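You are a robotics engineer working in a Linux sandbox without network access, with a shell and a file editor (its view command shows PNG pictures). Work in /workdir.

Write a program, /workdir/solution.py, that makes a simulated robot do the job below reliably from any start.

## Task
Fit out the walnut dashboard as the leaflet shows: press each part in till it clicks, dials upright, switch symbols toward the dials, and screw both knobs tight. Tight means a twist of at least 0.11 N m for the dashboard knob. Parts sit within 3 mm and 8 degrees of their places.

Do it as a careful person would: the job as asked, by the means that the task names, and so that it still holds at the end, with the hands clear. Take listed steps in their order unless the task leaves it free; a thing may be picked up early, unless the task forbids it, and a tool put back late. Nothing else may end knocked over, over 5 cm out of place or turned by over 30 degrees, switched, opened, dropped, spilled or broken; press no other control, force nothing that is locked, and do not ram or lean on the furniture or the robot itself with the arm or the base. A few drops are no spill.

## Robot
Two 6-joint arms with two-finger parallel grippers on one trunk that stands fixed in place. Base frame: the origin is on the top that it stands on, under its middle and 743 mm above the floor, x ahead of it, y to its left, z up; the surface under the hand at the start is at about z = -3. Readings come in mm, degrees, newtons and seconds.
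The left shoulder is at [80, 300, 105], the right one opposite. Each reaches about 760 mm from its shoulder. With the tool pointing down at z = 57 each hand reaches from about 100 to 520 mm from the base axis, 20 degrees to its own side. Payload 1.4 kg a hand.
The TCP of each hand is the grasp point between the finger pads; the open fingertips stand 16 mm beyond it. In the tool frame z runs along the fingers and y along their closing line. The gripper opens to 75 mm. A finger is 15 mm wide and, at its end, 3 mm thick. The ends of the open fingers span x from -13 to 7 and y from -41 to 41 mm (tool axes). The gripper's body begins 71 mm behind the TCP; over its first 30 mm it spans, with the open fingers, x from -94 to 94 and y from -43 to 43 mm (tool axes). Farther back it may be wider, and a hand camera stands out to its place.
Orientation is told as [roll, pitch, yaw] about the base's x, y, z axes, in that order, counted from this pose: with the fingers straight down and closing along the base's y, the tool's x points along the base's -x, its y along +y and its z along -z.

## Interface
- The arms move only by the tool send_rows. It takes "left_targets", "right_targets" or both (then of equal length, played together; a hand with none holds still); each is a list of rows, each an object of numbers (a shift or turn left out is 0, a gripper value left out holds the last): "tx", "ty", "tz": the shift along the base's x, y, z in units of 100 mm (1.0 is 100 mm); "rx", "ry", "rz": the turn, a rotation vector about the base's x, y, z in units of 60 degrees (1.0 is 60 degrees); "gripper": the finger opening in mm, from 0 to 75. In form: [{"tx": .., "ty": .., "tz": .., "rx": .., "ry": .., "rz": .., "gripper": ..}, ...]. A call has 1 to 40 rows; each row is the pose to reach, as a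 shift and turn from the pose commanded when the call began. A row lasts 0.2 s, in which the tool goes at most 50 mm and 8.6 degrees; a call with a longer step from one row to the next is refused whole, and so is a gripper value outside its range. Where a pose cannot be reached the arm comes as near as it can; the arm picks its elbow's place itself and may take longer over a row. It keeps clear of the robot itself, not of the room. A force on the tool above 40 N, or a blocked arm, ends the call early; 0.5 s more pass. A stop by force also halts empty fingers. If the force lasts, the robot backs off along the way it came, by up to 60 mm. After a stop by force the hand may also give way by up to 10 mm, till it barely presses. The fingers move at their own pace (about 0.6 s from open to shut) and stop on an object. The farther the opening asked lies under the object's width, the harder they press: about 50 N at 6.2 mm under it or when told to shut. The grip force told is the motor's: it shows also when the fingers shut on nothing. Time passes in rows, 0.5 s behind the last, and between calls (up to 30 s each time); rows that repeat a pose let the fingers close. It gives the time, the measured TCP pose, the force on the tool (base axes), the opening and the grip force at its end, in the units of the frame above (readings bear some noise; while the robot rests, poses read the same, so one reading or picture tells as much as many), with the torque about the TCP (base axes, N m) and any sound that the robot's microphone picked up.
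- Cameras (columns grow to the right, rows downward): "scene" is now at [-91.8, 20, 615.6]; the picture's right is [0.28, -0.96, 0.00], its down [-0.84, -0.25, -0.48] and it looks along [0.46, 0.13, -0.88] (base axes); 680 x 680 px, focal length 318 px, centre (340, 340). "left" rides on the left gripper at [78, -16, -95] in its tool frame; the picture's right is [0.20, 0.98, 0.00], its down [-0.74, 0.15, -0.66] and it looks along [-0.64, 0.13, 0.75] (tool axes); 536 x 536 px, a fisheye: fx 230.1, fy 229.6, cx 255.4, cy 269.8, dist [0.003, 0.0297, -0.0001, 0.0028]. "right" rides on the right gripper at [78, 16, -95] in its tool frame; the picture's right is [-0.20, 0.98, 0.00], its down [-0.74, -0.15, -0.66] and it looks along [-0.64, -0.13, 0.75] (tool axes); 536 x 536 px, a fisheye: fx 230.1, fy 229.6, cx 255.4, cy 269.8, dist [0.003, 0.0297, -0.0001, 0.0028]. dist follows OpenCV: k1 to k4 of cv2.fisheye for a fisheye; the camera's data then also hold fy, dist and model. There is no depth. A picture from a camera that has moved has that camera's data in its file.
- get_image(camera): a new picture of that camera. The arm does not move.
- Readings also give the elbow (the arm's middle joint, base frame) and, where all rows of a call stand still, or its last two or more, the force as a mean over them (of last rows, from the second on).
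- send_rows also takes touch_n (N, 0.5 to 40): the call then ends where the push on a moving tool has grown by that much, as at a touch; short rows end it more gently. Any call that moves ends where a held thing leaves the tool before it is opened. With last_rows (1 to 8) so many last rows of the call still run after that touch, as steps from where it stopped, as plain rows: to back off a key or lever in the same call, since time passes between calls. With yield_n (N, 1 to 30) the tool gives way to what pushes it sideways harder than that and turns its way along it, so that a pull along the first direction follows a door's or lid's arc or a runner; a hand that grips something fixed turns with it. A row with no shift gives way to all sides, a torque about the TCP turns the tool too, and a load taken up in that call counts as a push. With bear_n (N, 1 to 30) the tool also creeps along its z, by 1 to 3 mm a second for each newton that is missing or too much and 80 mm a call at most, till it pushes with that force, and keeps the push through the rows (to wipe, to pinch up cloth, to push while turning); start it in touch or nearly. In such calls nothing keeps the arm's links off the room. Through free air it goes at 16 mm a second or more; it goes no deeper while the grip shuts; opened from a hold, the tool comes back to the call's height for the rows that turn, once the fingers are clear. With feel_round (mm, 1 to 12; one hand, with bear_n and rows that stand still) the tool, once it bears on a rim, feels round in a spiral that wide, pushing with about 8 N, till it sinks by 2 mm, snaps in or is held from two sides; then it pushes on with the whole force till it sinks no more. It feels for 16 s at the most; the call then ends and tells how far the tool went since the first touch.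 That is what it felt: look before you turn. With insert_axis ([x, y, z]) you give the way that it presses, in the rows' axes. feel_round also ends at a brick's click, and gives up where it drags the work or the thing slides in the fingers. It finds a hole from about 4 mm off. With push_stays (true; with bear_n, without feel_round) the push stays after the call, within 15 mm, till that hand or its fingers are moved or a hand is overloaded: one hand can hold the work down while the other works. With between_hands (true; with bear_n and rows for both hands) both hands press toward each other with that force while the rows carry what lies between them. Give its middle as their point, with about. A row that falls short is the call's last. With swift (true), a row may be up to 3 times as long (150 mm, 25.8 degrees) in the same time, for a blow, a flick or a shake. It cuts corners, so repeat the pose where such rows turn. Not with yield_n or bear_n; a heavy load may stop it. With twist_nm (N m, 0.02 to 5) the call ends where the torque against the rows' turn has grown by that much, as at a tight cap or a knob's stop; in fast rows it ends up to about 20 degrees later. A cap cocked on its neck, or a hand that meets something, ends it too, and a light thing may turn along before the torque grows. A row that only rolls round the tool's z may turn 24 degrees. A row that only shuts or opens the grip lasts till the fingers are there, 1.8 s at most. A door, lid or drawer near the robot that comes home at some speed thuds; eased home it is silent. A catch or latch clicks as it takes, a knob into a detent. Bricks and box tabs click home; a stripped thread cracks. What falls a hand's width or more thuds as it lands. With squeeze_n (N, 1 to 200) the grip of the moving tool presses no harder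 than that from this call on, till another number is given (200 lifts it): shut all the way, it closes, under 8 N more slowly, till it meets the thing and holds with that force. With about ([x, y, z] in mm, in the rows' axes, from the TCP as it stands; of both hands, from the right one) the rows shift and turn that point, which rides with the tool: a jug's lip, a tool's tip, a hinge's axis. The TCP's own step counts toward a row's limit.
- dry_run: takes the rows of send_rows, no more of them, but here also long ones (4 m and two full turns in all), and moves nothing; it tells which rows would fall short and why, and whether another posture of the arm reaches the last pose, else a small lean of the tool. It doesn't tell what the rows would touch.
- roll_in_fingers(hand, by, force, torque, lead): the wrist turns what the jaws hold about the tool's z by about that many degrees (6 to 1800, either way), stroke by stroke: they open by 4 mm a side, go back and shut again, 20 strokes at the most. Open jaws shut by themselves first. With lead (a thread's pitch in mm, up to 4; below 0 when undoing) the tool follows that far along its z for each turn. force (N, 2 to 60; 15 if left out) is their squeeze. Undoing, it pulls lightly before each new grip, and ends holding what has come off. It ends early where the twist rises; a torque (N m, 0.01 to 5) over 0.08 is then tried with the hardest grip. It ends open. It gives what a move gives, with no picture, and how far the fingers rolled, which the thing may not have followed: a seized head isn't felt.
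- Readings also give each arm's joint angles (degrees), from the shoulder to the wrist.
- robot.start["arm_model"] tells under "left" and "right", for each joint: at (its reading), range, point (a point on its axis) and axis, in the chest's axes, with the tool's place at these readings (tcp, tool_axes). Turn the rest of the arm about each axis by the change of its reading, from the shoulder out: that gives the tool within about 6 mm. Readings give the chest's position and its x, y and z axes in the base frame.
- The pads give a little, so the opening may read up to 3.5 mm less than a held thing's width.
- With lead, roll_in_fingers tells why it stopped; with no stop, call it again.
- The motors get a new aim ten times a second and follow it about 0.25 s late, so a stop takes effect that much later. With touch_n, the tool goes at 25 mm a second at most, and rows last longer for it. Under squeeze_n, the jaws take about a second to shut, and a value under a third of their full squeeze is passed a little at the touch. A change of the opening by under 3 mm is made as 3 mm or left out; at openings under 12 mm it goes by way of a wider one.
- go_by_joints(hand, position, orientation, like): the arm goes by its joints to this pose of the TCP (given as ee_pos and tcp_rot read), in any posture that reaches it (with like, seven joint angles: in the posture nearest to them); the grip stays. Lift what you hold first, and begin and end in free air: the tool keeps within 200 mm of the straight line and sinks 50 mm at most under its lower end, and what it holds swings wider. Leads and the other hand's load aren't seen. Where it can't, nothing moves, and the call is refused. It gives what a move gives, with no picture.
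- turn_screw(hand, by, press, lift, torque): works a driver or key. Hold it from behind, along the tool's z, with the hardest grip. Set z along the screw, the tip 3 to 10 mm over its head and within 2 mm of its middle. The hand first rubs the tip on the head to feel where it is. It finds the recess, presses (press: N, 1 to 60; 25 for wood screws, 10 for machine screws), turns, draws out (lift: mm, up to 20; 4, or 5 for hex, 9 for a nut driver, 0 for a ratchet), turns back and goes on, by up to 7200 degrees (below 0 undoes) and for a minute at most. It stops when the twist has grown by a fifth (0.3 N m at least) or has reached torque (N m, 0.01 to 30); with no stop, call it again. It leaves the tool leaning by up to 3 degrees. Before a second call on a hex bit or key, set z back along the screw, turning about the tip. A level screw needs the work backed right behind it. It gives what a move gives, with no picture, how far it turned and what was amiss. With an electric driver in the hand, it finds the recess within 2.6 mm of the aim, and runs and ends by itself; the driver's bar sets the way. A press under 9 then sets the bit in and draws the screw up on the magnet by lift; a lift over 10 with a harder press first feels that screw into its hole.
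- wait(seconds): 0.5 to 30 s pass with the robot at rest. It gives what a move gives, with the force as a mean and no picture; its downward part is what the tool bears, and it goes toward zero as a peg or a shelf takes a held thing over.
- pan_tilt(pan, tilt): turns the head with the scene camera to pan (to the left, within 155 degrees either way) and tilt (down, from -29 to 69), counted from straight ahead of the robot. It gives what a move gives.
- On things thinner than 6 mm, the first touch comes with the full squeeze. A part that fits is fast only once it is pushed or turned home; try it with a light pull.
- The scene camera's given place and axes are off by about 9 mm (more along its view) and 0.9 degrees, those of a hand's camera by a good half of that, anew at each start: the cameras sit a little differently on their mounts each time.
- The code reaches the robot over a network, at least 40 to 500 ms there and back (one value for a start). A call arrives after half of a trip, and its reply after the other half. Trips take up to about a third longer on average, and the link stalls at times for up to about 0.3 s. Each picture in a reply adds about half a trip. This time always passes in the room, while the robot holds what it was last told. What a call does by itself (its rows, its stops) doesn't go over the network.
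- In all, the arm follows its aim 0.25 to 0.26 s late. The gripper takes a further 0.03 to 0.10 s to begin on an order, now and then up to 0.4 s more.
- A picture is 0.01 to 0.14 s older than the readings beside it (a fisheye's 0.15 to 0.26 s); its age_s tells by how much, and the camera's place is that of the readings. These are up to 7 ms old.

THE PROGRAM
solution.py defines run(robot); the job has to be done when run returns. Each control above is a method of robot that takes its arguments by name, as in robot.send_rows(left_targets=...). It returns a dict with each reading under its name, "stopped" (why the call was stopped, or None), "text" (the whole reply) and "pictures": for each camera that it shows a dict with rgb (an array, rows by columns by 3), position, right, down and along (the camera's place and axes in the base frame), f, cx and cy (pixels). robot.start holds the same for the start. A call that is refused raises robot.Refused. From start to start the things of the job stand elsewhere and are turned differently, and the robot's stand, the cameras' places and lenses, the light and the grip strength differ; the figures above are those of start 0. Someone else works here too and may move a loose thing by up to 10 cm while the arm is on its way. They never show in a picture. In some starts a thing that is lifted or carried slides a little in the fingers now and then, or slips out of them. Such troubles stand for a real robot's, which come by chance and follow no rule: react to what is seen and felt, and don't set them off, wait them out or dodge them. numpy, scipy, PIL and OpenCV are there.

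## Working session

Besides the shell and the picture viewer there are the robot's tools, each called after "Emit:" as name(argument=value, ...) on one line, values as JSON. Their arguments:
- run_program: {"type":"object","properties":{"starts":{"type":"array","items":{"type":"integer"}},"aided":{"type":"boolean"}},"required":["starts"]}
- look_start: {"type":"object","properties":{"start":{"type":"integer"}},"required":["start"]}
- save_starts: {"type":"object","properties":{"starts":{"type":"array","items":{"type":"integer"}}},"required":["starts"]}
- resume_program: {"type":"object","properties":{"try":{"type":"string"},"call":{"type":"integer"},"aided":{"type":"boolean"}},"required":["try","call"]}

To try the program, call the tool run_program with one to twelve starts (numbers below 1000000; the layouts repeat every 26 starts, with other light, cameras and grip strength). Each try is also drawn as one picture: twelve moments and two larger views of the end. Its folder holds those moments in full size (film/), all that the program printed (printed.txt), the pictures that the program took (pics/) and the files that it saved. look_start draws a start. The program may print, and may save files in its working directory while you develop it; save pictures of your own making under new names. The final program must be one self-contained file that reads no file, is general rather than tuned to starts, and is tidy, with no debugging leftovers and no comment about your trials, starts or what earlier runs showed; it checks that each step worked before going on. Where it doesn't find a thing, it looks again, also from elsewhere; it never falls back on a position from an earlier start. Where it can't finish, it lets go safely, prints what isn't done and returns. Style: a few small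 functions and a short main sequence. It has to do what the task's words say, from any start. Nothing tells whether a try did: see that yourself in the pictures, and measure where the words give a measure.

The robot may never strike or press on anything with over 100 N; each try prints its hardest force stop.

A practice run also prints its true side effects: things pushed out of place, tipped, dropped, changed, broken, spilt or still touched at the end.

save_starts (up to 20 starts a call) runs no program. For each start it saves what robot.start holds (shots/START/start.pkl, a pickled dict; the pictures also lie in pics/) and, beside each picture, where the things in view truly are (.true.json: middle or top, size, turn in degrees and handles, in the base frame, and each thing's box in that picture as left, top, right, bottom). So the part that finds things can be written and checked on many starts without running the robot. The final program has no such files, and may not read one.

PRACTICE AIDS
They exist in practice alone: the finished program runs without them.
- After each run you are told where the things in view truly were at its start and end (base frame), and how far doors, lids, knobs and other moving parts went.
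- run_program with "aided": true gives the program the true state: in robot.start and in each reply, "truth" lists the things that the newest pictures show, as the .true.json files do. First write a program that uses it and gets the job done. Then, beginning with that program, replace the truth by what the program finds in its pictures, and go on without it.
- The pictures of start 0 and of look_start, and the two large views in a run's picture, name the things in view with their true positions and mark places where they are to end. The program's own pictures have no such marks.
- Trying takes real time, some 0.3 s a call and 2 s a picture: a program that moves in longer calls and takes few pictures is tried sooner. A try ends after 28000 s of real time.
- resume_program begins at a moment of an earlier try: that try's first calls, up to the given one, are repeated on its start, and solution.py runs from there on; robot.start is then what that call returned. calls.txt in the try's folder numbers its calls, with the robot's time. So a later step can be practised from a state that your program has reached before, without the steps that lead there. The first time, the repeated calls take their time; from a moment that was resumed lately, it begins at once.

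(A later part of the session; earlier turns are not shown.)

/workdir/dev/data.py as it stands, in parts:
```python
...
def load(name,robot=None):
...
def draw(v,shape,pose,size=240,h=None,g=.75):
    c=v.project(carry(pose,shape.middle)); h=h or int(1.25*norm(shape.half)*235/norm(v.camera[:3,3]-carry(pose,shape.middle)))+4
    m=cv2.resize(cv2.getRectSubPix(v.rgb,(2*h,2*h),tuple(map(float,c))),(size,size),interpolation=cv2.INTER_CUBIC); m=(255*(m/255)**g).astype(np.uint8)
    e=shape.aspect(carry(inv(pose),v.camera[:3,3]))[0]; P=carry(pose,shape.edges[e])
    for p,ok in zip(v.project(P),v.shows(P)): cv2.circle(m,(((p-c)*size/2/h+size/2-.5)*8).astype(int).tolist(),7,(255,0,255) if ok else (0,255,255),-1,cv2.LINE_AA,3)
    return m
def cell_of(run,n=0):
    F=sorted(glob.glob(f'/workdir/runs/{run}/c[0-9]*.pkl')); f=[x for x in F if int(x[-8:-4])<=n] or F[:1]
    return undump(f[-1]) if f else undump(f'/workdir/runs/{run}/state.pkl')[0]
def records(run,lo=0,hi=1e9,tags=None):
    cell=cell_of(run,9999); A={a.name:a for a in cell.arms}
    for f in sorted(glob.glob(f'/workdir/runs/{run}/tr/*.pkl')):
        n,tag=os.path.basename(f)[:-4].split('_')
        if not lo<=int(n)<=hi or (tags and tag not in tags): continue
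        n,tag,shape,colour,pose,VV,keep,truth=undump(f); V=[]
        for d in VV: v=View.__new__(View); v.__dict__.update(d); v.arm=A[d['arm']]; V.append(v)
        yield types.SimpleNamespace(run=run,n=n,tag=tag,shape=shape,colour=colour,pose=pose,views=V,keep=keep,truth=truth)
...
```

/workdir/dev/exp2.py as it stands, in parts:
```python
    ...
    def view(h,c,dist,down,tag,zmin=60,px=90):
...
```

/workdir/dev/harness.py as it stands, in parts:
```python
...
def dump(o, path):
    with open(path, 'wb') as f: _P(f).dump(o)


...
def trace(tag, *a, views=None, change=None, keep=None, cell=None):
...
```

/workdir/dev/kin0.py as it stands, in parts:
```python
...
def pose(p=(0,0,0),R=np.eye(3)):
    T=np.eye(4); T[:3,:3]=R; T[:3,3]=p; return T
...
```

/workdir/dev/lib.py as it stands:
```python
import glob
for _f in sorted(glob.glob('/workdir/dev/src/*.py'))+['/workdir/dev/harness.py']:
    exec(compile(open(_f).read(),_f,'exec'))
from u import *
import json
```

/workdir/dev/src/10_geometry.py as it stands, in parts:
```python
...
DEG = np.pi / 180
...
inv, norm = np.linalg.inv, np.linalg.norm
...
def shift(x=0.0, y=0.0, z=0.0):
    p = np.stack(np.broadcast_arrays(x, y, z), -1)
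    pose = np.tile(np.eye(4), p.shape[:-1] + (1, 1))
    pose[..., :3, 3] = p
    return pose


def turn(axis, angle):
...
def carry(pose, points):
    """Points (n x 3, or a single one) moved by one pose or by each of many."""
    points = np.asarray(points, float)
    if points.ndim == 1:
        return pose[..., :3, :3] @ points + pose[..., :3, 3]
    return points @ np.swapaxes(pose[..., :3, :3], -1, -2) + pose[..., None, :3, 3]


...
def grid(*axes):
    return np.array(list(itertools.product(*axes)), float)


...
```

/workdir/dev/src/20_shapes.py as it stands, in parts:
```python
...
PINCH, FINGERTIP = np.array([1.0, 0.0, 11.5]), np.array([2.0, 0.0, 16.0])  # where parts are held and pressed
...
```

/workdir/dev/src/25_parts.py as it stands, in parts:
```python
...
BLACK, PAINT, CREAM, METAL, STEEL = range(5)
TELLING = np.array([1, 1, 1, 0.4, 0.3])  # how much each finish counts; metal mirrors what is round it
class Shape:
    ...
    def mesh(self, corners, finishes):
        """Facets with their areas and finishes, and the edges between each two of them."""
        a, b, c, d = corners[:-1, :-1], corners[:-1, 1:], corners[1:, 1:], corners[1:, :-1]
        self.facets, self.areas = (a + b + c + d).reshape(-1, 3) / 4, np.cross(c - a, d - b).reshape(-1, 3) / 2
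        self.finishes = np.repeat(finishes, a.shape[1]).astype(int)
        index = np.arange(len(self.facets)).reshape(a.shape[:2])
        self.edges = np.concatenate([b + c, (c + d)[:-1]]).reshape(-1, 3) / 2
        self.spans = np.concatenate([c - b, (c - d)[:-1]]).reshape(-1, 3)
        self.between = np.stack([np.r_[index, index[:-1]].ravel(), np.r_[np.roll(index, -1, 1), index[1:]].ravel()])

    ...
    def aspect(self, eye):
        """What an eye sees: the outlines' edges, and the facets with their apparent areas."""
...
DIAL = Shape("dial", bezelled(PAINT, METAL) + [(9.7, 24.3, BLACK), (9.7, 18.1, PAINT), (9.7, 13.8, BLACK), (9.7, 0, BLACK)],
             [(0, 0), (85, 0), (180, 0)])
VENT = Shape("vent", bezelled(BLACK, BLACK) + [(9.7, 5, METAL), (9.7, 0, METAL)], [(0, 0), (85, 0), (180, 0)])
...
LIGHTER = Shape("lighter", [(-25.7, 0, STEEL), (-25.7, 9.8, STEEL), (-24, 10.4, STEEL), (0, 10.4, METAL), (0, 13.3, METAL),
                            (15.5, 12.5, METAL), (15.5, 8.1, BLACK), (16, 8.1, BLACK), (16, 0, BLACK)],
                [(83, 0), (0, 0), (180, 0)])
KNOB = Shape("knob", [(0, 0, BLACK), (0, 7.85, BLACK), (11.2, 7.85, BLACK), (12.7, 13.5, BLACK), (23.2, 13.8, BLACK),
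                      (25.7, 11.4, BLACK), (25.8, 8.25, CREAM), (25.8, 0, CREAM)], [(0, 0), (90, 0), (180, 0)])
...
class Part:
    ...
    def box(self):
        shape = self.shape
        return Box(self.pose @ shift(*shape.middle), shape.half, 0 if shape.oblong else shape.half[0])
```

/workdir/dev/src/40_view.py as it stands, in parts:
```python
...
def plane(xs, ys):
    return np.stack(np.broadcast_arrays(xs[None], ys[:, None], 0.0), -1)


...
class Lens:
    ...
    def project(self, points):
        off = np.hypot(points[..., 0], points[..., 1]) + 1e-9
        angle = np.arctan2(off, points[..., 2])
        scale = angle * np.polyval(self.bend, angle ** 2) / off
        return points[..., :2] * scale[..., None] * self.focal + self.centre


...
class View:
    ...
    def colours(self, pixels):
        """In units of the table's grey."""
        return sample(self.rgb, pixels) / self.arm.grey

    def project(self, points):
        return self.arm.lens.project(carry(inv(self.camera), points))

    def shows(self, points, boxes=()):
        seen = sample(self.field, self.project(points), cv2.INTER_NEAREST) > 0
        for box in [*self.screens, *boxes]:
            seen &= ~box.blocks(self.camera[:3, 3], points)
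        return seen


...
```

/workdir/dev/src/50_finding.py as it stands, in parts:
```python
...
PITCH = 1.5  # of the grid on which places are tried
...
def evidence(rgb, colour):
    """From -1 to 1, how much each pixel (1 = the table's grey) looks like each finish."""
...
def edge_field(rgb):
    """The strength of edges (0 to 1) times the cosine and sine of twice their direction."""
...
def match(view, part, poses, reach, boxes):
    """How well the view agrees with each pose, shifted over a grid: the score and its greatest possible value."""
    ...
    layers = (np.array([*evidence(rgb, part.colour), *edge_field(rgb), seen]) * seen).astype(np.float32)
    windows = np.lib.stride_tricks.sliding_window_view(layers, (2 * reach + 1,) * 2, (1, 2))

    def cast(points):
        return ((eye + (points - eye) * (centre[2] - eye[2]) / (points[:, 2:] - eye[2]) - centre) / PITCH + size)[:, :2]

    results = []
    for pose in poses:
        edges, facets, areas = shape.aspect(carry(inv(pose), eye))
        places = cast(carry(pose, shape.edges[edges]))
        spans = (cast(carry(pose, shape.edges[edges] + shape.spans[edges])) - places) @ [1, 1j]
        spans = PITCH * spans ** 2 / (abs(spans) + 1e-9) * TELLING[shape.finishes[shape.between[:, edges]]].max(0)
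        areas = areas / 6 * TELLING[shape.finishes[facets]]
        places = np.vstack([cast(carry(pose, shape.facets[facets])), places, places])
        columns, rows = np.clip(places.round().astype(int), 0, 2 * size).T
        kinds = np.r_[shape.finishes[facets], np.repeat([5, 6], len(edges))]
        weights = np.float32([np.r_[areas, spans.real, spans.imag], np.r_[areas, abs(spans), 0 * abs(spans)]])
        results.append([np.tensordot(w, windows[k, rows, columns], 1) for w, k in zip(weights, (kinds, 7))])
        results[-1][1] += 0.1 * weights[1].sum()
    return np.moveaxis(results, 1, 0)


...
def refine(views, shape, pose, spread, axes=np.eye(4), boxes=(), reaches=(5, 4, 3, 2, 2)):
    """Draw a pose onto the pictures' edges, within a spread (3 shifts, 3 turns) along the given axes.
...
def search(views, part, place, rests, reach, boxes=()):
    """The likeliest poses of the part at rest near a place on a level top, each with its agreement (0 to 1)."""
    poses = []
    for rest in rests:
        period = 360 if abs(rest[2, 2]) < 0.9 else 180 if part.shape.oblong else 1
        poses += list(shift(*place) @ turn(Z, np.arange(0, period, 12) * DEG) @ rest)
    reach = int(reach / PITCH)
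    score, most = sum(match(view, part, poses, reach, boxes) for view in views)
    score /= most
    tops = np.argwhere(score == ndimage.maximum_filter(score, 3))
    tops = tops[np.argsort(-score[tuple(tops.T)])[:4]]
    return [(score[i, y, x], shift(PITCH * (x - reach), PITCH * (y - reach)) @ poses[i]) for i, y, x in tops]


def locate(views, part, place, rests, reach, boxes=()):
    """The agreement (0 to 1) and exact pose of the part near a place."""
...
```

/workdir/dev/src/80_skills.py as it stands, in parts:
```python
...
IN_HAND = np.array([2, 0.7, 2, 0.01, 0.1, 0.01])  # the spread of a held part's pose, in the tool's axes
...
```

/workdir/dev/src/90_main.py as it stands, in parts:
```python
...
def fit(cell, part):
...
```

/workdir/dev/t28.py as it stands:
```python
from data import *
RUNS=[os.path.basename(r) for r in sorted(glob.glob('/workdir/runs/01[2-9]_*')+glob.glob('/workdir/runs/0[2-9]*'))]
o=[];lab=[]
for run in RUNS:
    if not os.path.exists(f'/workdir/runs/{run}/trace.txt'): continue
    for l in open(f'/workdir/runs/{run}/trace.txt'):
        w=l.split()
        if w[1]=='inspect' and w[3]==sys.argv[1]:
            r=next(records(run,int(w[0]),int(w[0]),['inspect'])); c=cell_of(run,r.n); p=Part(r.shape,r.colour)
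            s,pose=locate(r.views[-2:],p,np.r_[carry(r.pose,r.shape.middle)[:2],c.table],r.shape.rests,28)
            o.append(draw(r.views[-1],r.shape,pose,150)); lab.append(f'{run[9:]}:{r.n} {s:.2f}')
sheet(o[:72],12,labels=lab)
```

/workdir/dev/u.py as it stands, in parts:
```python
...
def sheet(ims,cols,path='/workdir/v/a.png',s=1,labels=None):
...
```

View /workdir/v/a.png

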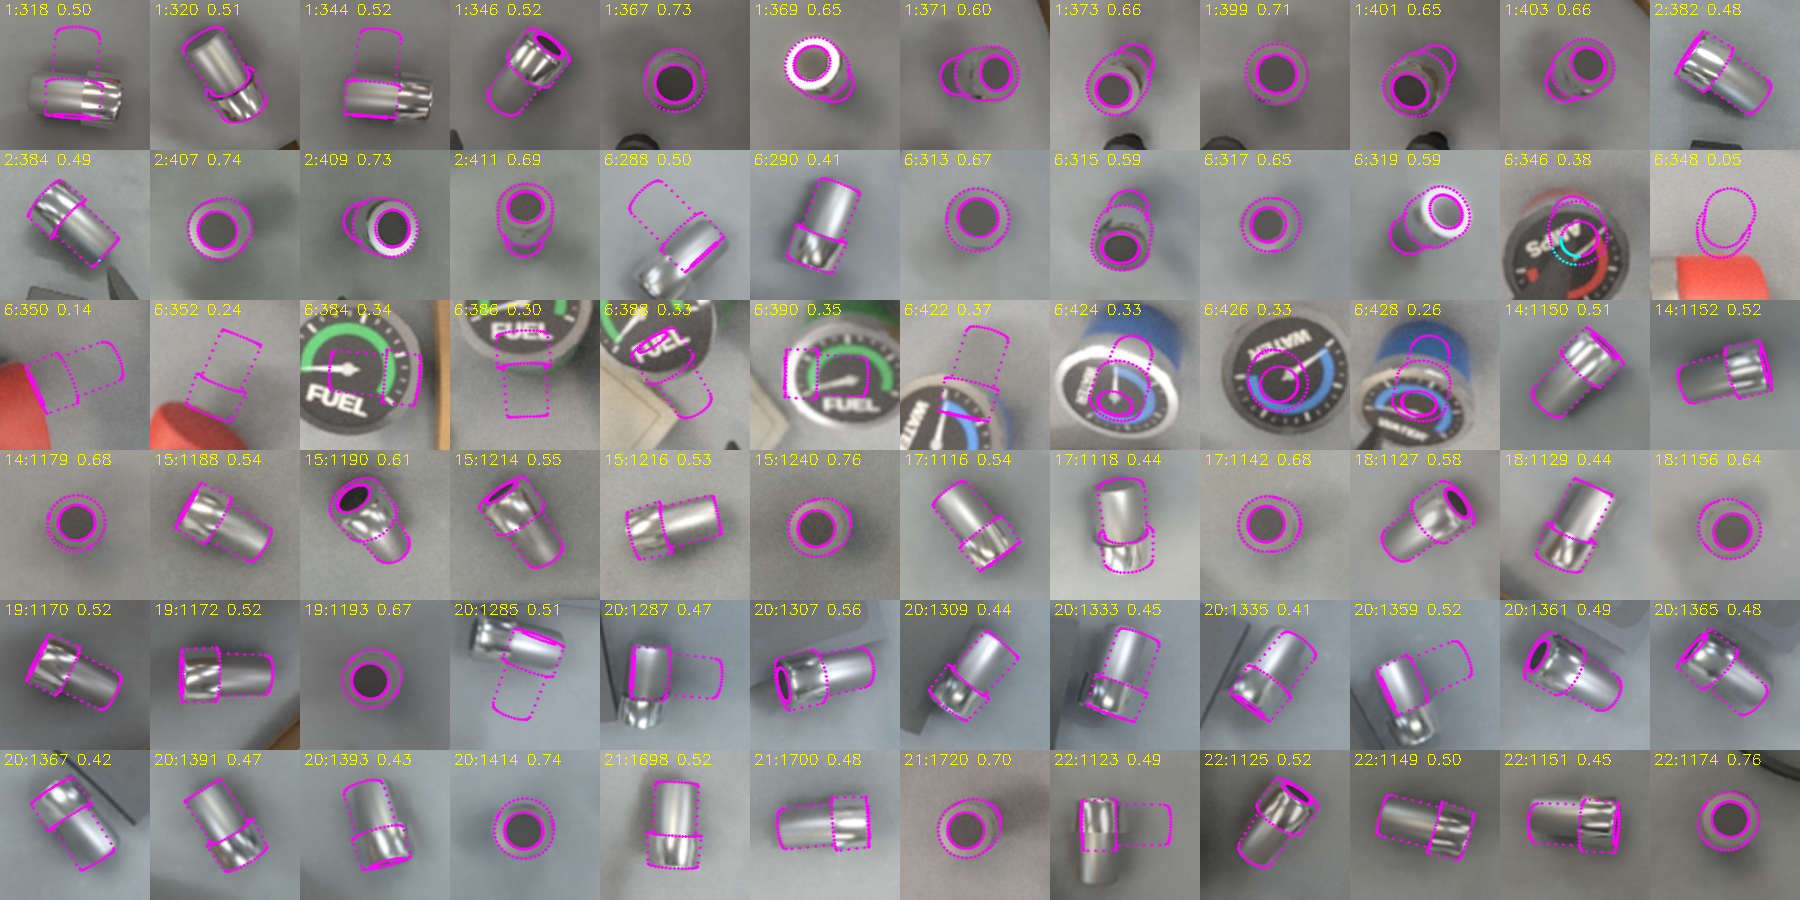

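```bash
cd /workdir/dev; cat > ed.py <<'E'
import glob,re
FILES=sorted(glob.glob('/workdir/dev/src/*.py'))
def sub(a,b):
    F=[f for f in FILES if a in open(f).read()]; assert len(F)==1 and open(F[0]).read().count(a)==1,(F,a)
    s=open(F[0]).read(); open(F[0],'w').write(s.replace(a,b))
def redef(name,new,indent=''):
    """replace a whole def"""
    hits=[(f,m) for f in FILES for m in [re.search(rf'^{indent}def {name}\(.*?(?=\n+(?:{indent}|)[^\s]|\n*\Z)',open(f).read(),re.S|re.M)] if m]; assert len(hits)==1,(name,hits)
    f,m=hits[0]; s=open(f).read(); open(f,'w').write(s[:m.start()]+new.strip('\n')+s[m.end():])
E
python - <<'E'
from ed import *
sub('''        self.finishes = np.repeat(finishes, a.shape[1]).astype(int)
''','''        self.finishes = np.repeat(finishes, a.shape[1]).astype(int)
        self.streaky = (self.finishes >= METAL) & (abs(self.areas[:, 2]) < norm(self.areas, axis=1) / 3)
''')
sub('''        edges, facets, areas = shape.aspect(carry(inv(pose), eye))
        places = cast(carry(pose, shape.edges[edges]))
        spans = (cast(carry(pose, shape.edges[edges] + shape.spans[edges])) - places) @ [1, 1j]
        spans = PITCH * spans ** 2 / (abs(spans) + 1e-9) * TELLING[shape.finishes[shape.between[:, edges]]].max(0)
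        areas = areas / 6 * TELLING[shape.finishes[facets]]
        places = np.vstack([cast(carry(pose, shape.facets[facets])), places, places])
        columns, rows = np.clip(places.round().astype(int), 0, 2 * size).T
        kinds = np.r_[shape.finishes[facets], np.repeat([5, 6], len(edges))]
''','''        edges, facets, areas = shape.aspect(carry(inv(pose), eye))
        areas = areas / 6 * TELLING[shape.finishes[facets]]
        streaks = shape.streaky[facets] & (abs(pose[2, 2]) < 0.9)  # lights show on lying metal as lines along its axis
        lines = np.vstack([shape.edges[edges], shape.facets[facets[streaks]]])
        places = cast(carry(pose, lines))
        spans = (cast(carry(pose, lines + np.vstack([shape.spans[edges], *[(0, 0, 1)] * streaks.sum()]))) - places) @ [1, 1j]
        lengths = PITCH * abs(spans[:len(edges)]) * TELLING[shape.finishes[shape.between[:, edges]]].max(0)
        spans = np.exp(2j * np.angle(spans)) * np.r_[lengths, STREAK * areas[streaks]]
        places = np.vstack([cast(carry(pose, shape.facets[facets])), places, places])
        columns, rows = np.clip(places.round().astype(int), 0, 2 * size).T
        kinds = np.r_[shape.finishes[facets], np.repeat([5, 6], len(lines))]
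''')
E
cat > t29.py <<'E'
from data import *
import lib
RUNS=[os.path.basename(r) for r in sorted(glob.glob('/workdir/runs/01[2-9]_*'))]
C=[]
for run in RUNS:
    if not os.path.exists(f'/workdir/runs/{run}/trace.txt'): continue
    for l in open(f'/workdir/runs/{run}/trace.txt'):
        w=l.split()
        if w[1]=='inspect' and w[3]=='lighter':
            r=next(records(run,int(w[0]),int(w[0]),['inspect'])); c=cell_of(run,r.n)
            if abs(r.pose[2,2])<.9 and not(run=='012_start6' and r.n>330): C.append((r,c.table))
p=Part(LIGHTER,'chrome'); ref={}
for s in (1.5,0,.5,1,2.5):
    lib.STREAK=s; out=[]
    for i,(r,t) in enumerate(C):
        place=np.r_[carry(r.pose,r.shape.middle)[:2],t]; A=np.arange(0,360,12)
        poses=shift(*place)@turn(Z,A*DEG)@LIGHTER.rests[0]
        sc,most=sum(match(v,p,poses,18,()) for v in r.views[-2:]); sc=(sc/most).max((1,2)); a=ref.setdefault(i,A[sc.argmax()]); d=abs((A-a+180)%360-180)
        out.append((sc[d<25].max(),sc[(d>40)&(d<140)].max(),sc[d>150].max(),max(x[0] for x in search(r.views[-2:],p,place,LIGHTER.rests[1:],28))))
    o=np.array(out); m=o[:,:1]-o[:,1:]; print(s,len(o),'best',o[:,0].min().round(2),o[:,0].mean().round(2),'margins min',m.min(0),'mean',m.mean(0))
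E
python t29.py 2>&1 | tail
```

```text
1.5 45 best 0.25 0.39 margins min [ 0.06  0.01 -0.27] mean [0.17 0.09 0.06]
0 45 best 0.34 0.43 margins min [-0.1   0.05 -0.16] mean [0.02 0.12 0.09]
0.5 45 best 0.32 0.41 margins min [-0.    0.03 -0.21] mean [0.09 0.11 0.07]
1 45 best 0.28 0.4 margins min [ 0.06  0.02 -0.24] mean [0.15 0.1  0.06]
2.5 45 best 0.21 0.39 margins min [ 0.04  0.   -0.32] mean [0.2  0.08 0.05]
```

```bash
cd /workdir/dev; python - <<'E'
from ed import *
sub('STREAK * areas[streaks]','areas[streaks]')
E
sed -i '/^p=Part/,$d' t29.py; cat >> t29.py <<'E'
p=Part(LIGHTER,'chrome')
for r,t in C:
    place=np.r_[carry(r.pose,r.shape.middle)[:2],t]
    s=np.array([locate(r.views[-2:],p,place,[x],28)[0] for x in LIGHTER.rests]); f=locate(r.views[-2:],p,place,LIGHTER.rests,28)
    if s[0]-s[1:].max()<.13 or s[0]<.43: print(r.run,r.n,len(r.views),s,round(f[0],2),f[1][2,2].round(1),[round(float(search(r.views[-2:],p,place,[x],28)[0][0]),2) for x in LIGHTER.rests])
E
python t29.py 2>&1 | tail -30
```

```text
012_start1 344 1 [0.42 0.24 0.32] 0.42 0.1 [0.38, 0.19, 0.4]
012_start2 382 1 [0.47 0.25 0.35] 0.47 0.1 [0.41, 0.17, 0.4]
012_start6 288 1 [0.4  0.29 0.31] 0.4 0.1 [0.35, 0.26, 0.36]
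012_start6 290 2 [0.38 0.15 0.23] 0.38 0.1 [0.36, 0.11, 0.32]
012_start6 319 4 [0.33 0.59 0.25] 0.59 1.0 [0.28, 0.52, 0.35]
014_start14 1150 1 [0.48 0.29 0.4 ] 0.48 0.1 [0.42, 0.19, 0.44]
016_start17 1118 2 [0.4  0.11 0.24] 0.4 0.1 [0.4, 0.06, 0.32]
016_start18 1129 2 [0.41 0.13 0.23] 0.41 0.1 [0.42, 0.05, 0.29]
016_start20 1287 2 [0.43 0.17 0.28] 0.43 0.1 [0.36, 0.1, 0.36]
016_start20 1309 2 [0.41 0.18 0.27] 0.41 0.1 [0.39, 0.11, 0.34]
016_start20 1333 1 [0.42 0.24 0.29] 0.42 0.1 [0.37, 0.23, 0.39]
016_start20 1335 2 [0.4  0.16 0.26] 0.4 0.1 [0.32, 0.07, 0.32]
016_start20 1359 1 [0.42 0.27 0.38] 0.42 0.1 [0.35, 0.18, 0.45]
016_start20 1367 2 [0.38 0.18 0.23] 0.38 0.1 [0.34, 0.12, 0.31]
016_start20 1393 2 [0.43 0.16 0.26] 0.43 0.1 [0.39, 0.07, 0.33]
016_start23 1482 1 [0.42 0.31 0.3 ] 0.42 0.1 [0.35, 0.21, 0.36]
016_start23 1484 2 [0.41 0.19 0.21] 0.41 0.1 [0.34, 0.12, 0.26]
016_start23 1486 3 [0.43 0.15 0.17] 0.43 0.1 [0.36, 0.1, 0.22]
```

```bash
cd /workdir/dev; python - <<'E'
from ed import *
sub('np.r_[areas, abs(spans), 0 * abs(spans)]])','np.r_[areas, lengths, np.zeros(len(lines) + streaks.sum())]])')
E
python t29.py 2>&1 | tail -30; python t28.py lighter
```

```text
012_start6 319 4 [0.39 0.59 0.25] 0.59 1.0 [0.36, 0.52, 0.35]
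```

View /workdir/v/a.png

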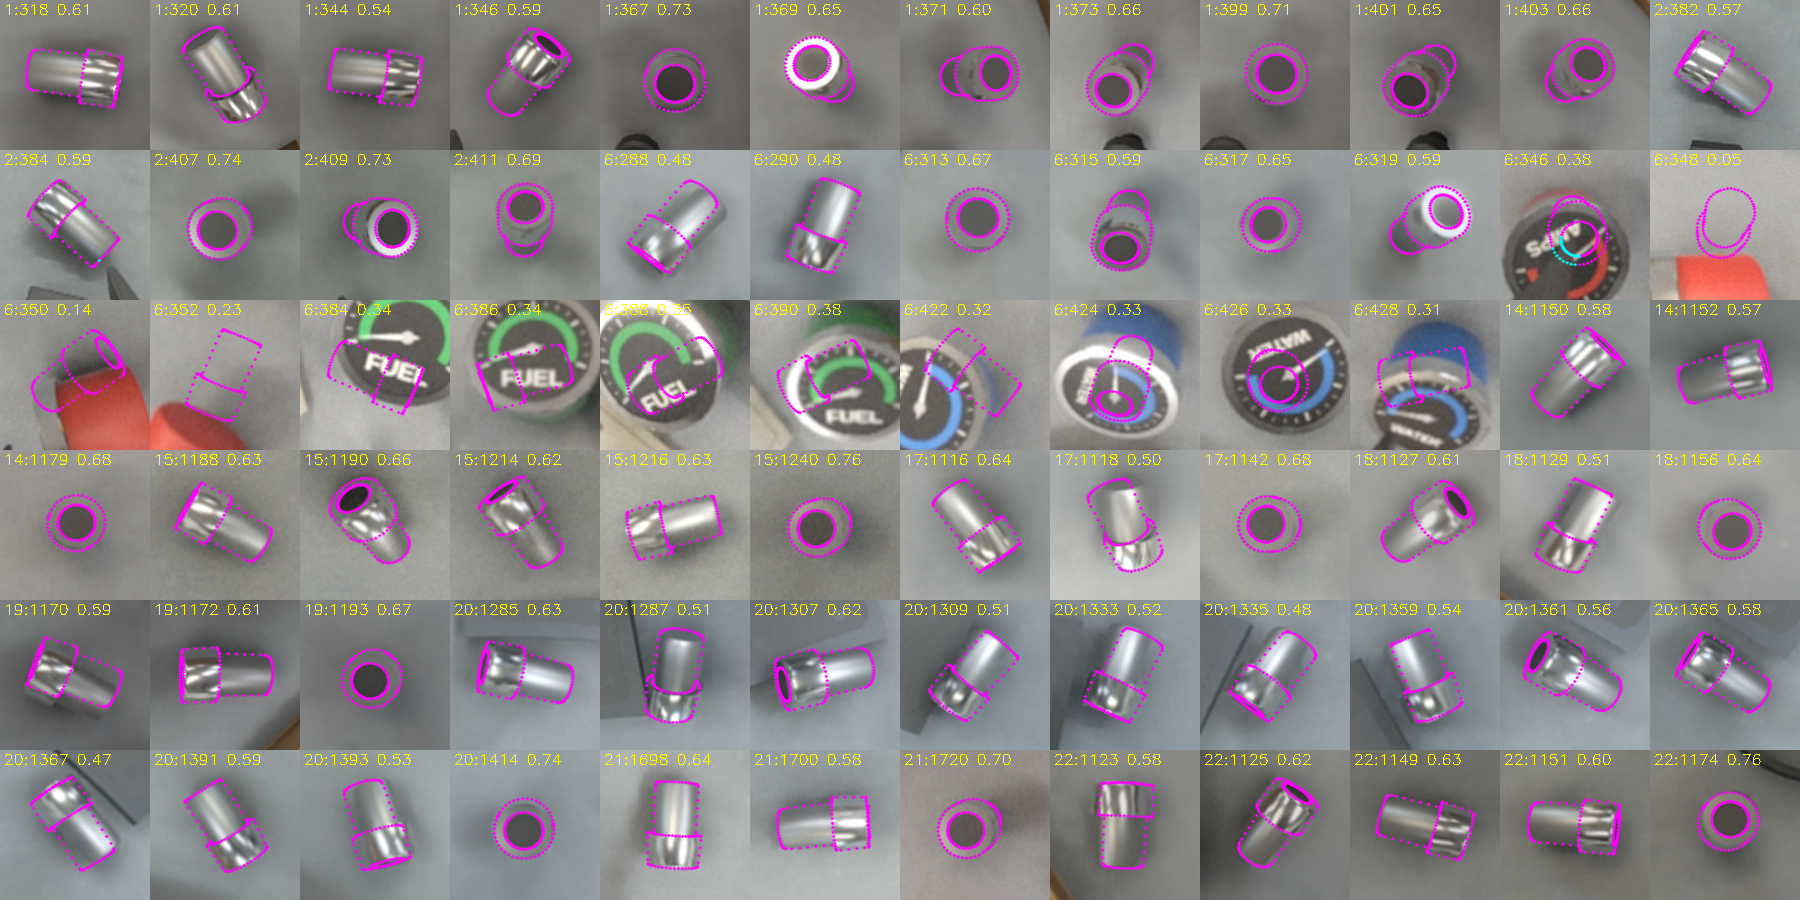

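```bash
cd /workdir/dev; cat > t30.py <<'E'
from data import *
import time
RUNS=[os.path.basename(r) for r in sorted(glob.glob('/workdir/runs/01[46]_*'))]
def old(views,part,hold,boxes):
    tool=views[0].tool
    guesses = tool @ shift(*PINCH) @ turn(Y, DEG * np.array([0, -10, 10])) @ shift(*-PINCH) @ hold
    return max((refine(views, part.shape, guess, IN_HAND, tool, boxes) for guess in guesses), key=lambda fit: fit[1])
def agreement(views, part, poses, boxes):
    score, most = sum(match(view, part, poses, 0, boxes) for view in views)
    return (score / most)[:, 0, 0]
def new(views,part,hold,boxes,K=4,W=.7):
    tool=views[0].tool
    x, z, angle = grid((0, -3, 3), (0, -3, 3), (0, -8, 8, -16, 16, -24, 24)).T
    guesses = tool @ shift(x, -hold[1, 3], z) @ shift(*PINCH) @ turn(Y, angle * DEG) @ shift(*-PINCH) @ hold
    best = [0, *np.argsort(-agreement(views, part, guesses, boxes))[:K]]
    poses, shares = map(np.array, zip(*(refine(views, part.shape, guess, IN_HAND, tool, boxes) for guess in guesses[best])))
    scores = W * agreement(views, part, poses, boxes) + (1-W) * shares
    return poses[scores.argmax()], scores.max()
if __name__=='__main__':
  rng=np.random.default_rng(0); D={}; bad=[]
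  for run in RUNS:
    R=list(records(run,0,1e9,['hold']))
    for i,r in enumerate(R):
        if i and r.n-R[i-1].n>9 and r.n-R[i-1].n<25: continue
        if r.shape in(DIAL,VENT) and i%3: continue
        if run=='016_start23' and 706<r.n<770 or run=='016_start21' and 263<r.n<710: continue
        c=cell_of(run,r.n); B=[p.box() for p in c.parts if p.done]; p=Part(r.shape,r.colour); h=inv(r.views[0].tool)@r.pose; foot=[0,0,r.shape.bottom]
        x,z,a=rng.uniform(-1,1,3)*[4,4,20]; g=shift(x,0,z)@shift(*PINCH)@turn(Y,a*DEG)@shift(*-PINCH)@h
        F=[old(r.views,p,g,B),new(r.views,p,g,B),new(r.views,p,inv(r.views[0].tool)@r.keep,B)]
        e=[norm((carry(f[0],foot)-carry(ref,foot))[:2]) for f,ref in zip(F,(r.pose,F[2][0],r.pose))]
        D.setdefault(r.shape.name,[]).append(e+[F[2][1]])
        if max(e[1:])>1.5: bad.append((run,r,F,e))
  for k,v in D.items(): v=np.array(v); print(k,len(v),'>1mm',(v[:,:3]>1).sum(0),'>2mm',(v[:,:3]>2).sum(0),'median',np.median(v,0),'minscore',v[:,3].min().round(2))
  o=[];lab=[]
  for run,r,F,e in bad[:10]:
    for n,P in (('rec',r.pose),('new',F[2][0]),('pert',F[1][0])):
        for v in r.views: o.append(draw(v,r.shape,P,150)); lab.append(f'{run[9:]}:{r.n} {n}')
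  sheet(o,12,labels=lab)
E
time python t30.py 2>&1 | tail
```

```text
dial 42 >1mm [11  1  0] >2mm [4 0 0] median [0.2  0.12 0.06 0.63] minscore 0.49
vent 20 >1mm [3 0 0] >2mm [3 0 0] median [0.18 0.07 0.16 0.72] minscore 0.56
lamp 68 >1mm [25 19 21] >2mm [12 10  9] median [0.74 0.4  0.55 0.53] minscore 0.1
switch 109 >1mm [25  8 15] >2mm [20  3  7] median [0.38 0.16 0.27 0.61] minscore 0.48
lighter 21 >1mm [3 1 0] >2mm [2 0 0] median [0.26 0.18 0.09 0.63] minscore 0.57
knob 47 >1mm [12  2  4] >2mm [2 1 2] median [0.44 0.32 0.37 0.74] minscore 0.67
real	2m21.676s
user	2m18.893s
sys	0m1.068s
```

View /workdir/v/a.png

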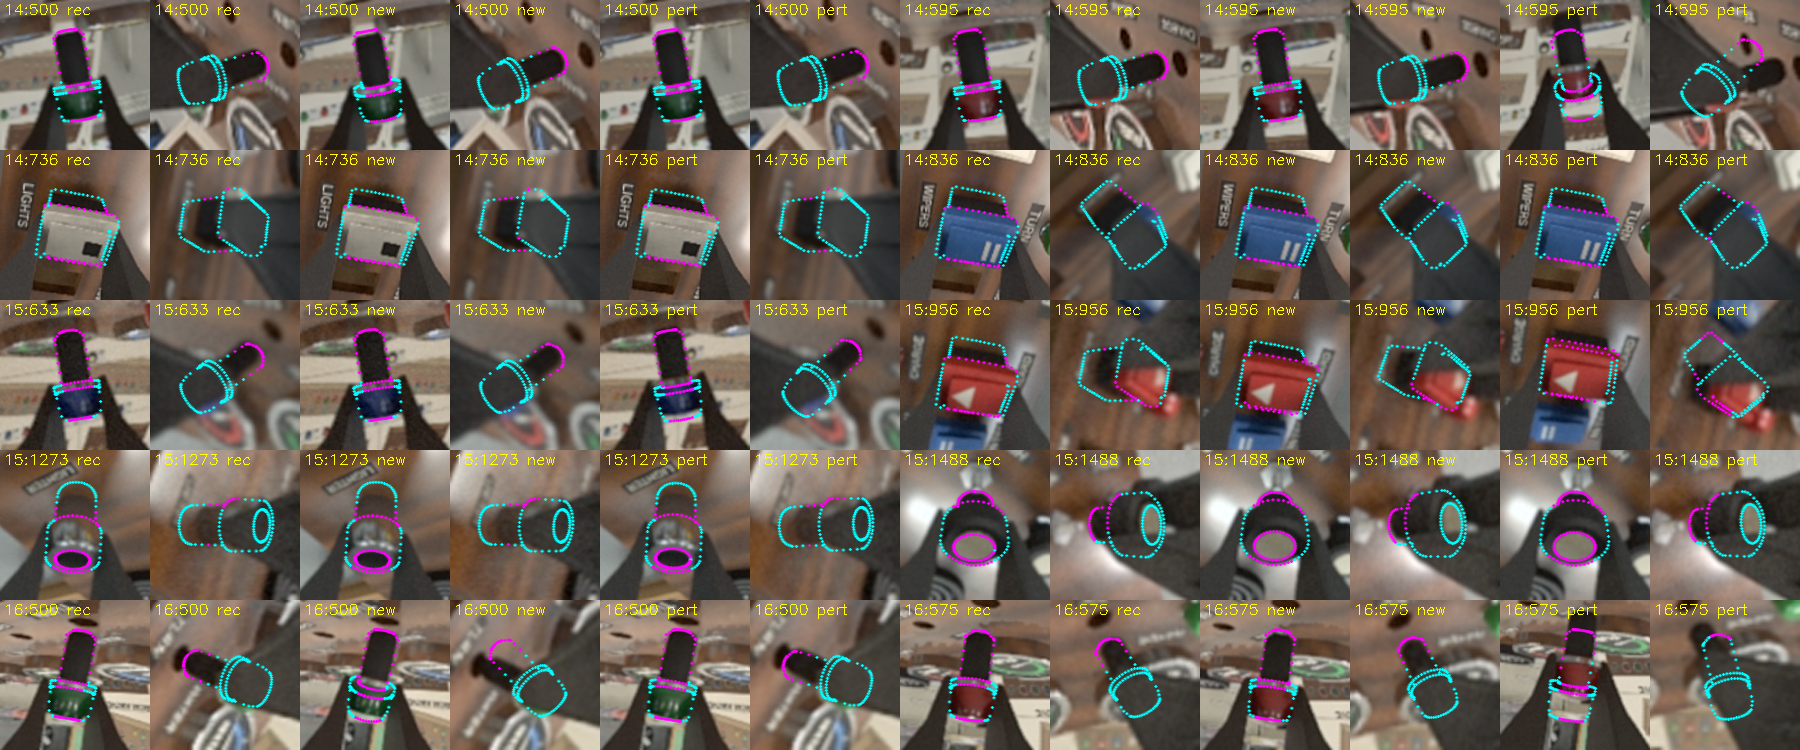

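```bash
cd /workdir/dev; python - <<'E'
from ed import *
redef('match','''
def template(shape, pose, eye):
    """What the eye would see of a shape, cast on the plane z = 0: places, layers, their weights and their worth."""
    def cast(points):
        points = carry(pose, points)
        return (eye + (points - eye) * eye[2] / (eye[2] - points[:, 2:])) @ [1, 1j, 0]

    edges, facets, areas = shape.aspect(carry(inv(pose), eye))
    areas = areas / 6 * TELLING[shape.finishes[facets]]
    streaks = shape.streaky[facets] & (abs(pose[2, 2]) < 0.5)  # lights show on metal as lines along its axis
    lines = np.vstack([shape.edges[edges], shape.facets[facets[streaks]]])
    spans = cast(lines + np.vstack([shape.spans[edges], np.tile([0, 0, 1], (streaks.sum(), 1))])) - cast(lines)
    lengths = abs(spans[:len(edges)]) * TELLING[shape.finishes[shape.between[:, edges]]].max(0)
    spans = np.exp(2j * np.angle(spans)) * np.r_[lengths, areas[streaks]]
    return (cast(np.vstack([shape.facets[facets], lines, lines])), np.r_[shape.finishes[facets], np.repeat([5, 6], len(lines))],
            np.r_[areas, spans.real, spans.imag], np.r_[areas, lengths, np.zeros(len(lines) + streaks.sum())])


def match(view, part, poses, reach, boxes):
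    """How well the view agrees with each pose, shifted over a level grid: the score and its greatest possible value."""
    frame = shift(*carry(poses[0], part.shape.middle))
    if not reach:
        frame[:3, :3] = view.camera[:3, :3]
    size = int(1.5 * norm(part.shape.half) / PITCH) + 4
    area = carry(frame, plane(*[PITCH * np.arange(-size - reach, size + reach + 1)] * 2))
    rgb, seen = view.colours(view.project(area)), view.shows(area, boxes)
    rgb /= np.clip(np.percentile(np.r_[rgb[seen, 1], 1], 65), 0.65, 1.3)
    layers = (np.array([*evidence(rgb, part.colour), *edge_field(rgb), seen]) * seen).astype(np.float32)
    windows = np.lib.stride_tricks.sliding_window_view(layers, (2 * reach + 1,) * 2, (1, 2))
    results = []
    for pose in inv(frame) @ poses:
        places, kinds, weights, worth = template(part.shape, pose, (inv(frame) @ view.camera)[:3, 3])
        columns, rows = np.clip(np.round(np.array([places.real, places.imag]) / PITCH).astype(int) + size, 0, 2 * size)
        results.append([np.tensordot(np.float32(weights), windows[kinds, rows, columns], 1),
                        np.tensordot(np.float32(worth), windows[-1, rows, columns], 1) + 0.1 * worth.sum()])
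    return np.moveaxis(results, 1, 0)


def agreement(views, part, poses, reach, boxes):
    score, most = sum(match(view, part, np.array(poses), reach, boxes) for view in views)
    return score / most
''')
sub('''    score, most = sum(match(view, part, poses, reach, boxes) for view in views)
    score /= most
''','''    score = agreement(views, part, poses, reach, boxes)
''')
s=open('t30.py').read()
a=s.index('def agreement'); b=s.index('def new')
s=s[:a]+s[b:]
s=s.replace('agreement(views, part, guesses, boxes)','agreement(views, part, guesses, 0, boxes).ravel()').replace('agreement(views, part, poses, boxes)','agreement(views, part, poses, 0, boxes).ravel()')
s=s.replace('if i and r.n-R[i-1].n>9 and r.n-R[i-1].n<25: continue','if carry(r.pose,[0,0,r.shape.bottom])[2]<zz+(12 if r.shape is KNOB else 0): continue').replace("    for i,r in enumerate(R):","    zz=cell_of(run,9999).panel[2,3]\n    for i,r in enumerate(R):").replace('bad[:10]','bad[:12]')
open('t30.py','w').write(s)
E
python t29.py | tail; time python t30.py 2>&1 | tail
```

```text
012_start6 319 4 [0.39 0.59 0.25] 0.59 1.0 [0.36, 0.52, 0.35]
dial 42 >1mm [19  1  1] >2mm [10  0  0] median [0.84 0.13 0.09 0.63] minscore 0.51
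vent 20 >1mm [1 0 0] >2mm [1 0 0] median [0.22 0.09 0.15 0.72] minscore 0.64
lamp 73 >1mm [26  4 14] >2mm [15  1  8] median [0.64 0.24 0.38 0.66] minscore 0.54
switch 106 >1mm [27  8 14] >2mm [18  7 10] median [0.41 0.22 0.26 0.6 ] minscore 0.48
lighter 18 >1mm [1 0 0] >2mm [1 0 0] median [0.2  0.17 0.22 0.63] minscore 0.57
knob 58 >1mm [8 1 3] >2mm [2 0 1] median [0.42 0.28 0.36 0.71] minscore 0.65
real	2m33.667s
user	2m29.082s
sys	0m0.695s
```

View /workdir/v/a.png

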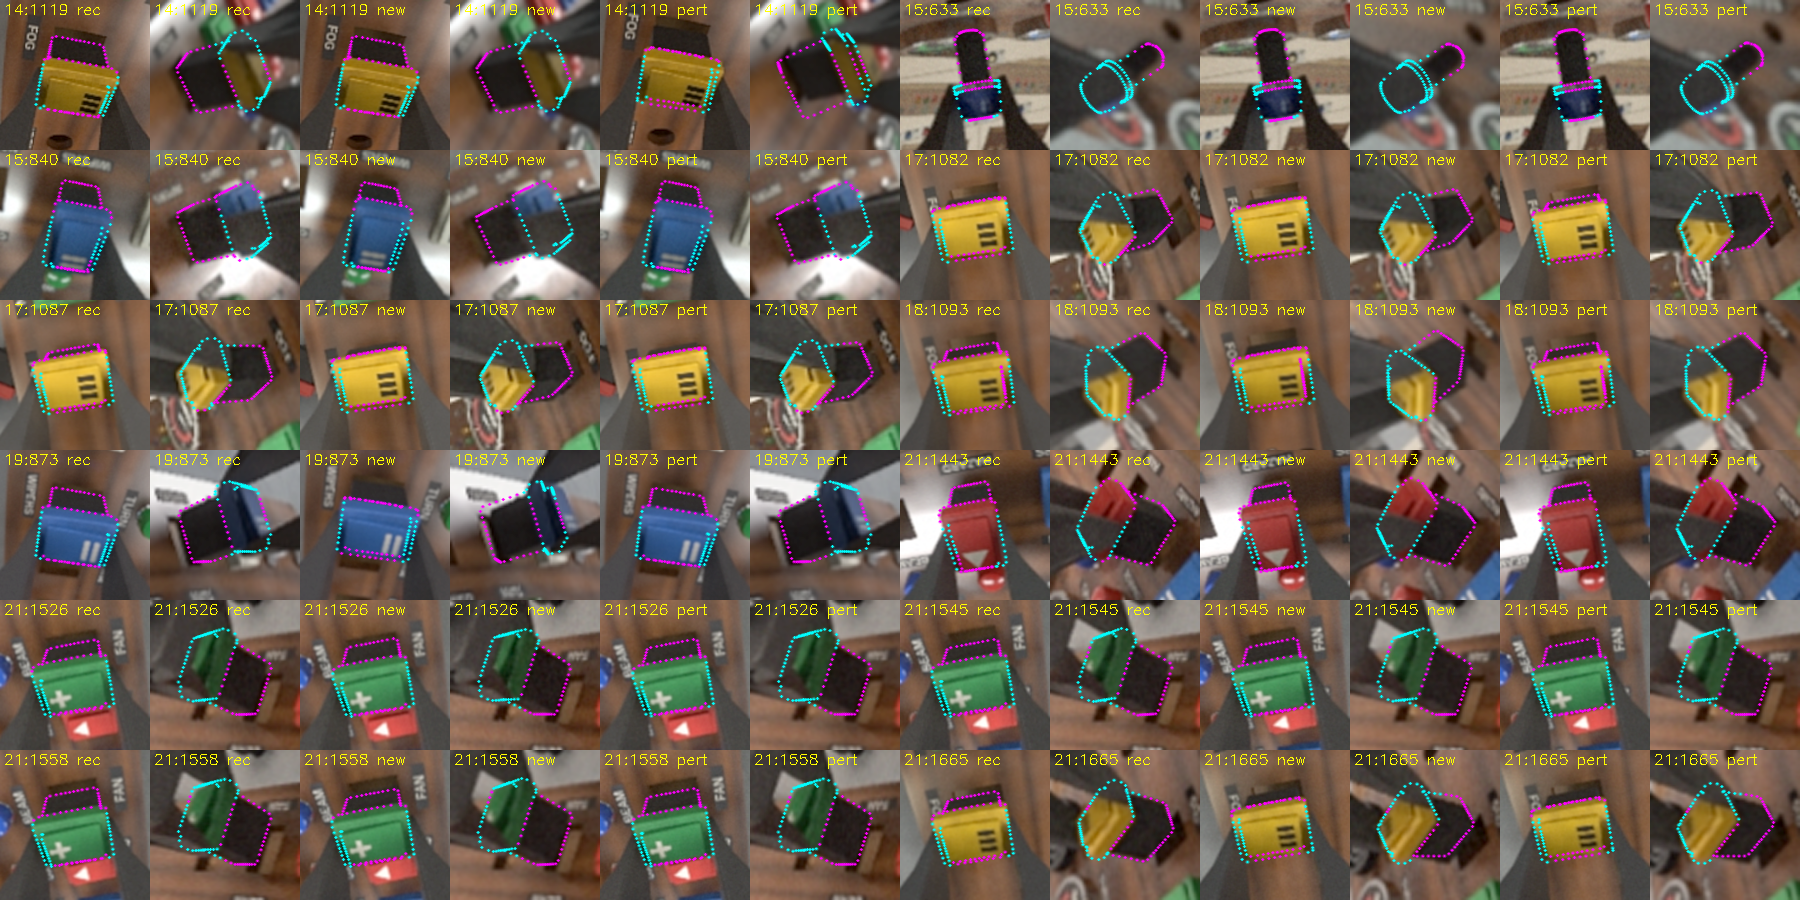

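```bash
cd /workdir/dev; cat > t31.py <<'E'
from data import *
import pickle
RUNS=[os.path.basename(r) for r in sorted(glob.glob('/workdir/runs/01[46]_*'))][int(sys.argv[1])::2]
rng=np.random.default_rng(0); out=[]
for run in RUNS:
    R=list(records(run,0,1e9,['hold'])); zz=cell_of(run,9999).panel[2,3]
    for i,r in enumerate(R):
        if carry(r.pose,[0,0,r.shape.bottom])[2]<zz+(12 if r.shape is KNOB else 0) or r.shape in(DIAL,VENT): continue
        if run=='016_start23' and 712<r.n<770: continue
        c=cell_of(run,r.n); B=[p.box() for p in c.parts if p.done]; p=Part(r.shape,r.colour); tool=r.views[0].tool; h=inv(tool)@r.pose
        x,z,a=rng.uniform(-1,1,3)*[4,4,20]; res=[]
        for hold in (inv(tool)@r.keep,shift(x,0,z)@shift(*PINCH)@turn(Y,a*DEG)@shift(*-PINCH)@h):
            x, z, angle = grid((0, -3, 3), (0, -3, 3), (0, -8, 8, -16, 16, -24, 24)).T
            guesses = tool @ shift(x, -hold[1, 3], z) @ shift(*PINCH) @ turn(Y, angle * DEG) @ shift(*-PINCH) @ hold
            s,m=sum(match(v,p,guesses,0,B) for v in r.views)
            best=[0,*np.argsort(-s.ravel())[:5]]
            poses,shares=map(np.array,zip(*(refine(r.views,p.shape,g,IN_HAND,tool,B) for g in guesses[best])))
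            s,m=sum(match(v,p,poses,0,B) for v in r.views); res.append((poses,shares,s.ravel(),m.ravel(),norm(carry(poses,[0,0,r.shape.bottom])-carry(guesses[0],[0,0,r.shape.bottom]),axis=1)))
        out.append((run,r.n,r.shape.name,r.shape.bottom,tool,r.pose,res))
pickle.dump(out,open(f'/tmp/h{sys.argv[1]}.pkl','wb'))
E
export OMP_NUM_THREADS=1 OPENBLAS_NUM_THREADS=1; python t31.py 0 & python t31.py 1; wait
cat > t32.py <<'E'
from data import *
import pickle
O=sum([pickle.load(open(f'/tmp/h{i}.pkl','rb')) for i in(0,1)],[])
def ev(f,show=False):
    D={}; prev=None; bad=[]
    for run,n,name,b,tool,pose,res in O:
        P=[x[0][f(*x[1:]).argmax()] for x in res] if f else [pose,pose]; F=[carry(inv(tool)@p,[0,0,b]) for p in P]
        e=norm(F[0]-F[1]); c=norm(F[0]-prev[2]) if prev and prev[0]==run and n-prev[1]<10 else 0
        D.setdefault(name,[]).append((e,c))
        if c>1.5: bad+=[(run,prev[1],prev[3]),(run,n,P[0])]
        prev=run,n,F[0],P[0]
    print('  '.join(f'{k} pert{(np.array(v)[:,0]>1).sum()}/{(np.array(v)[:,0]>2).sum()} cons{(np.array(v)[:,1]>1).sum()}/{(np.array(v)[:,1]>2).sum()}' for k,v in D.items()))
    if show:
        o=[];lab=[]
        for run,n,P in bad[:24]:
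            r=next(records(run,n,n,['hold']))
            for v in r.views: o.append(draw(v,r.shape,P,220)); lab.append(f'{run[9:]}:{n}')
        sheet(o,8,labels=lab)
ev(None)
for W in (0,.15,.3,.6):
  for pen in(0,.004):
    print(W,pen,end=' '); ev(lambda sh,s,m,d:s/m.mean()+W*sh-pen*d,W==.3 and pen>0)
E
python t32.py 2>&1 | tail -12
```

```text
lamp pert0/0 cons8/2  switch pert0/0 cons11/6  lighter pert0/0 cons0/0  knob pert0/0 cons2/0
0 0 lamp pert19/5 cons11/3  switch pert19/4 cons15/4  lighter pert2/0 cons0/0  knob pert17/4 cons6/4
0 0.004 lamp pert17/5 cons9/2  switch pert20/6 cons11/2  lighter pert1/0 cons0/0  knob pert14/1 cons5/3
0.15 0 lamp pert16/2 cons11/3  switch pert18/6 cons12/2  lighter pert3/0 cons0/0  knob pert16/3 cons7/5
0.15 0.004 lamp pert17/3 cons11/3  switch pert17/4 cons10/1  lighter pert2/0 cons0/0  knob pert12/1 cons5/2
0.3 0 lamp pert10/1 cons6/2  switch pert14/3 cons14/4  lighter pert2/0 cons0/0  knob pert15/2 cons6/5
0.3 0.004 lamp pert11/1 cons6/2  switch pert13/3 cons13/2  lighter pert2/0 cons0/0  knob pert10/0 cons5/1
0.6 0 lamp pert7/2 cons2/1  switch pert14/4 cons15/3  lighter pert0/0 cons1/0  knob pert13/0 cons6/4
0.6 0.004 lamp pert8/2 cons3/1  switch pert13/4 cons13/2  lighter pert0/0 cons0/0  knob pert10/0 cons6/2
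```

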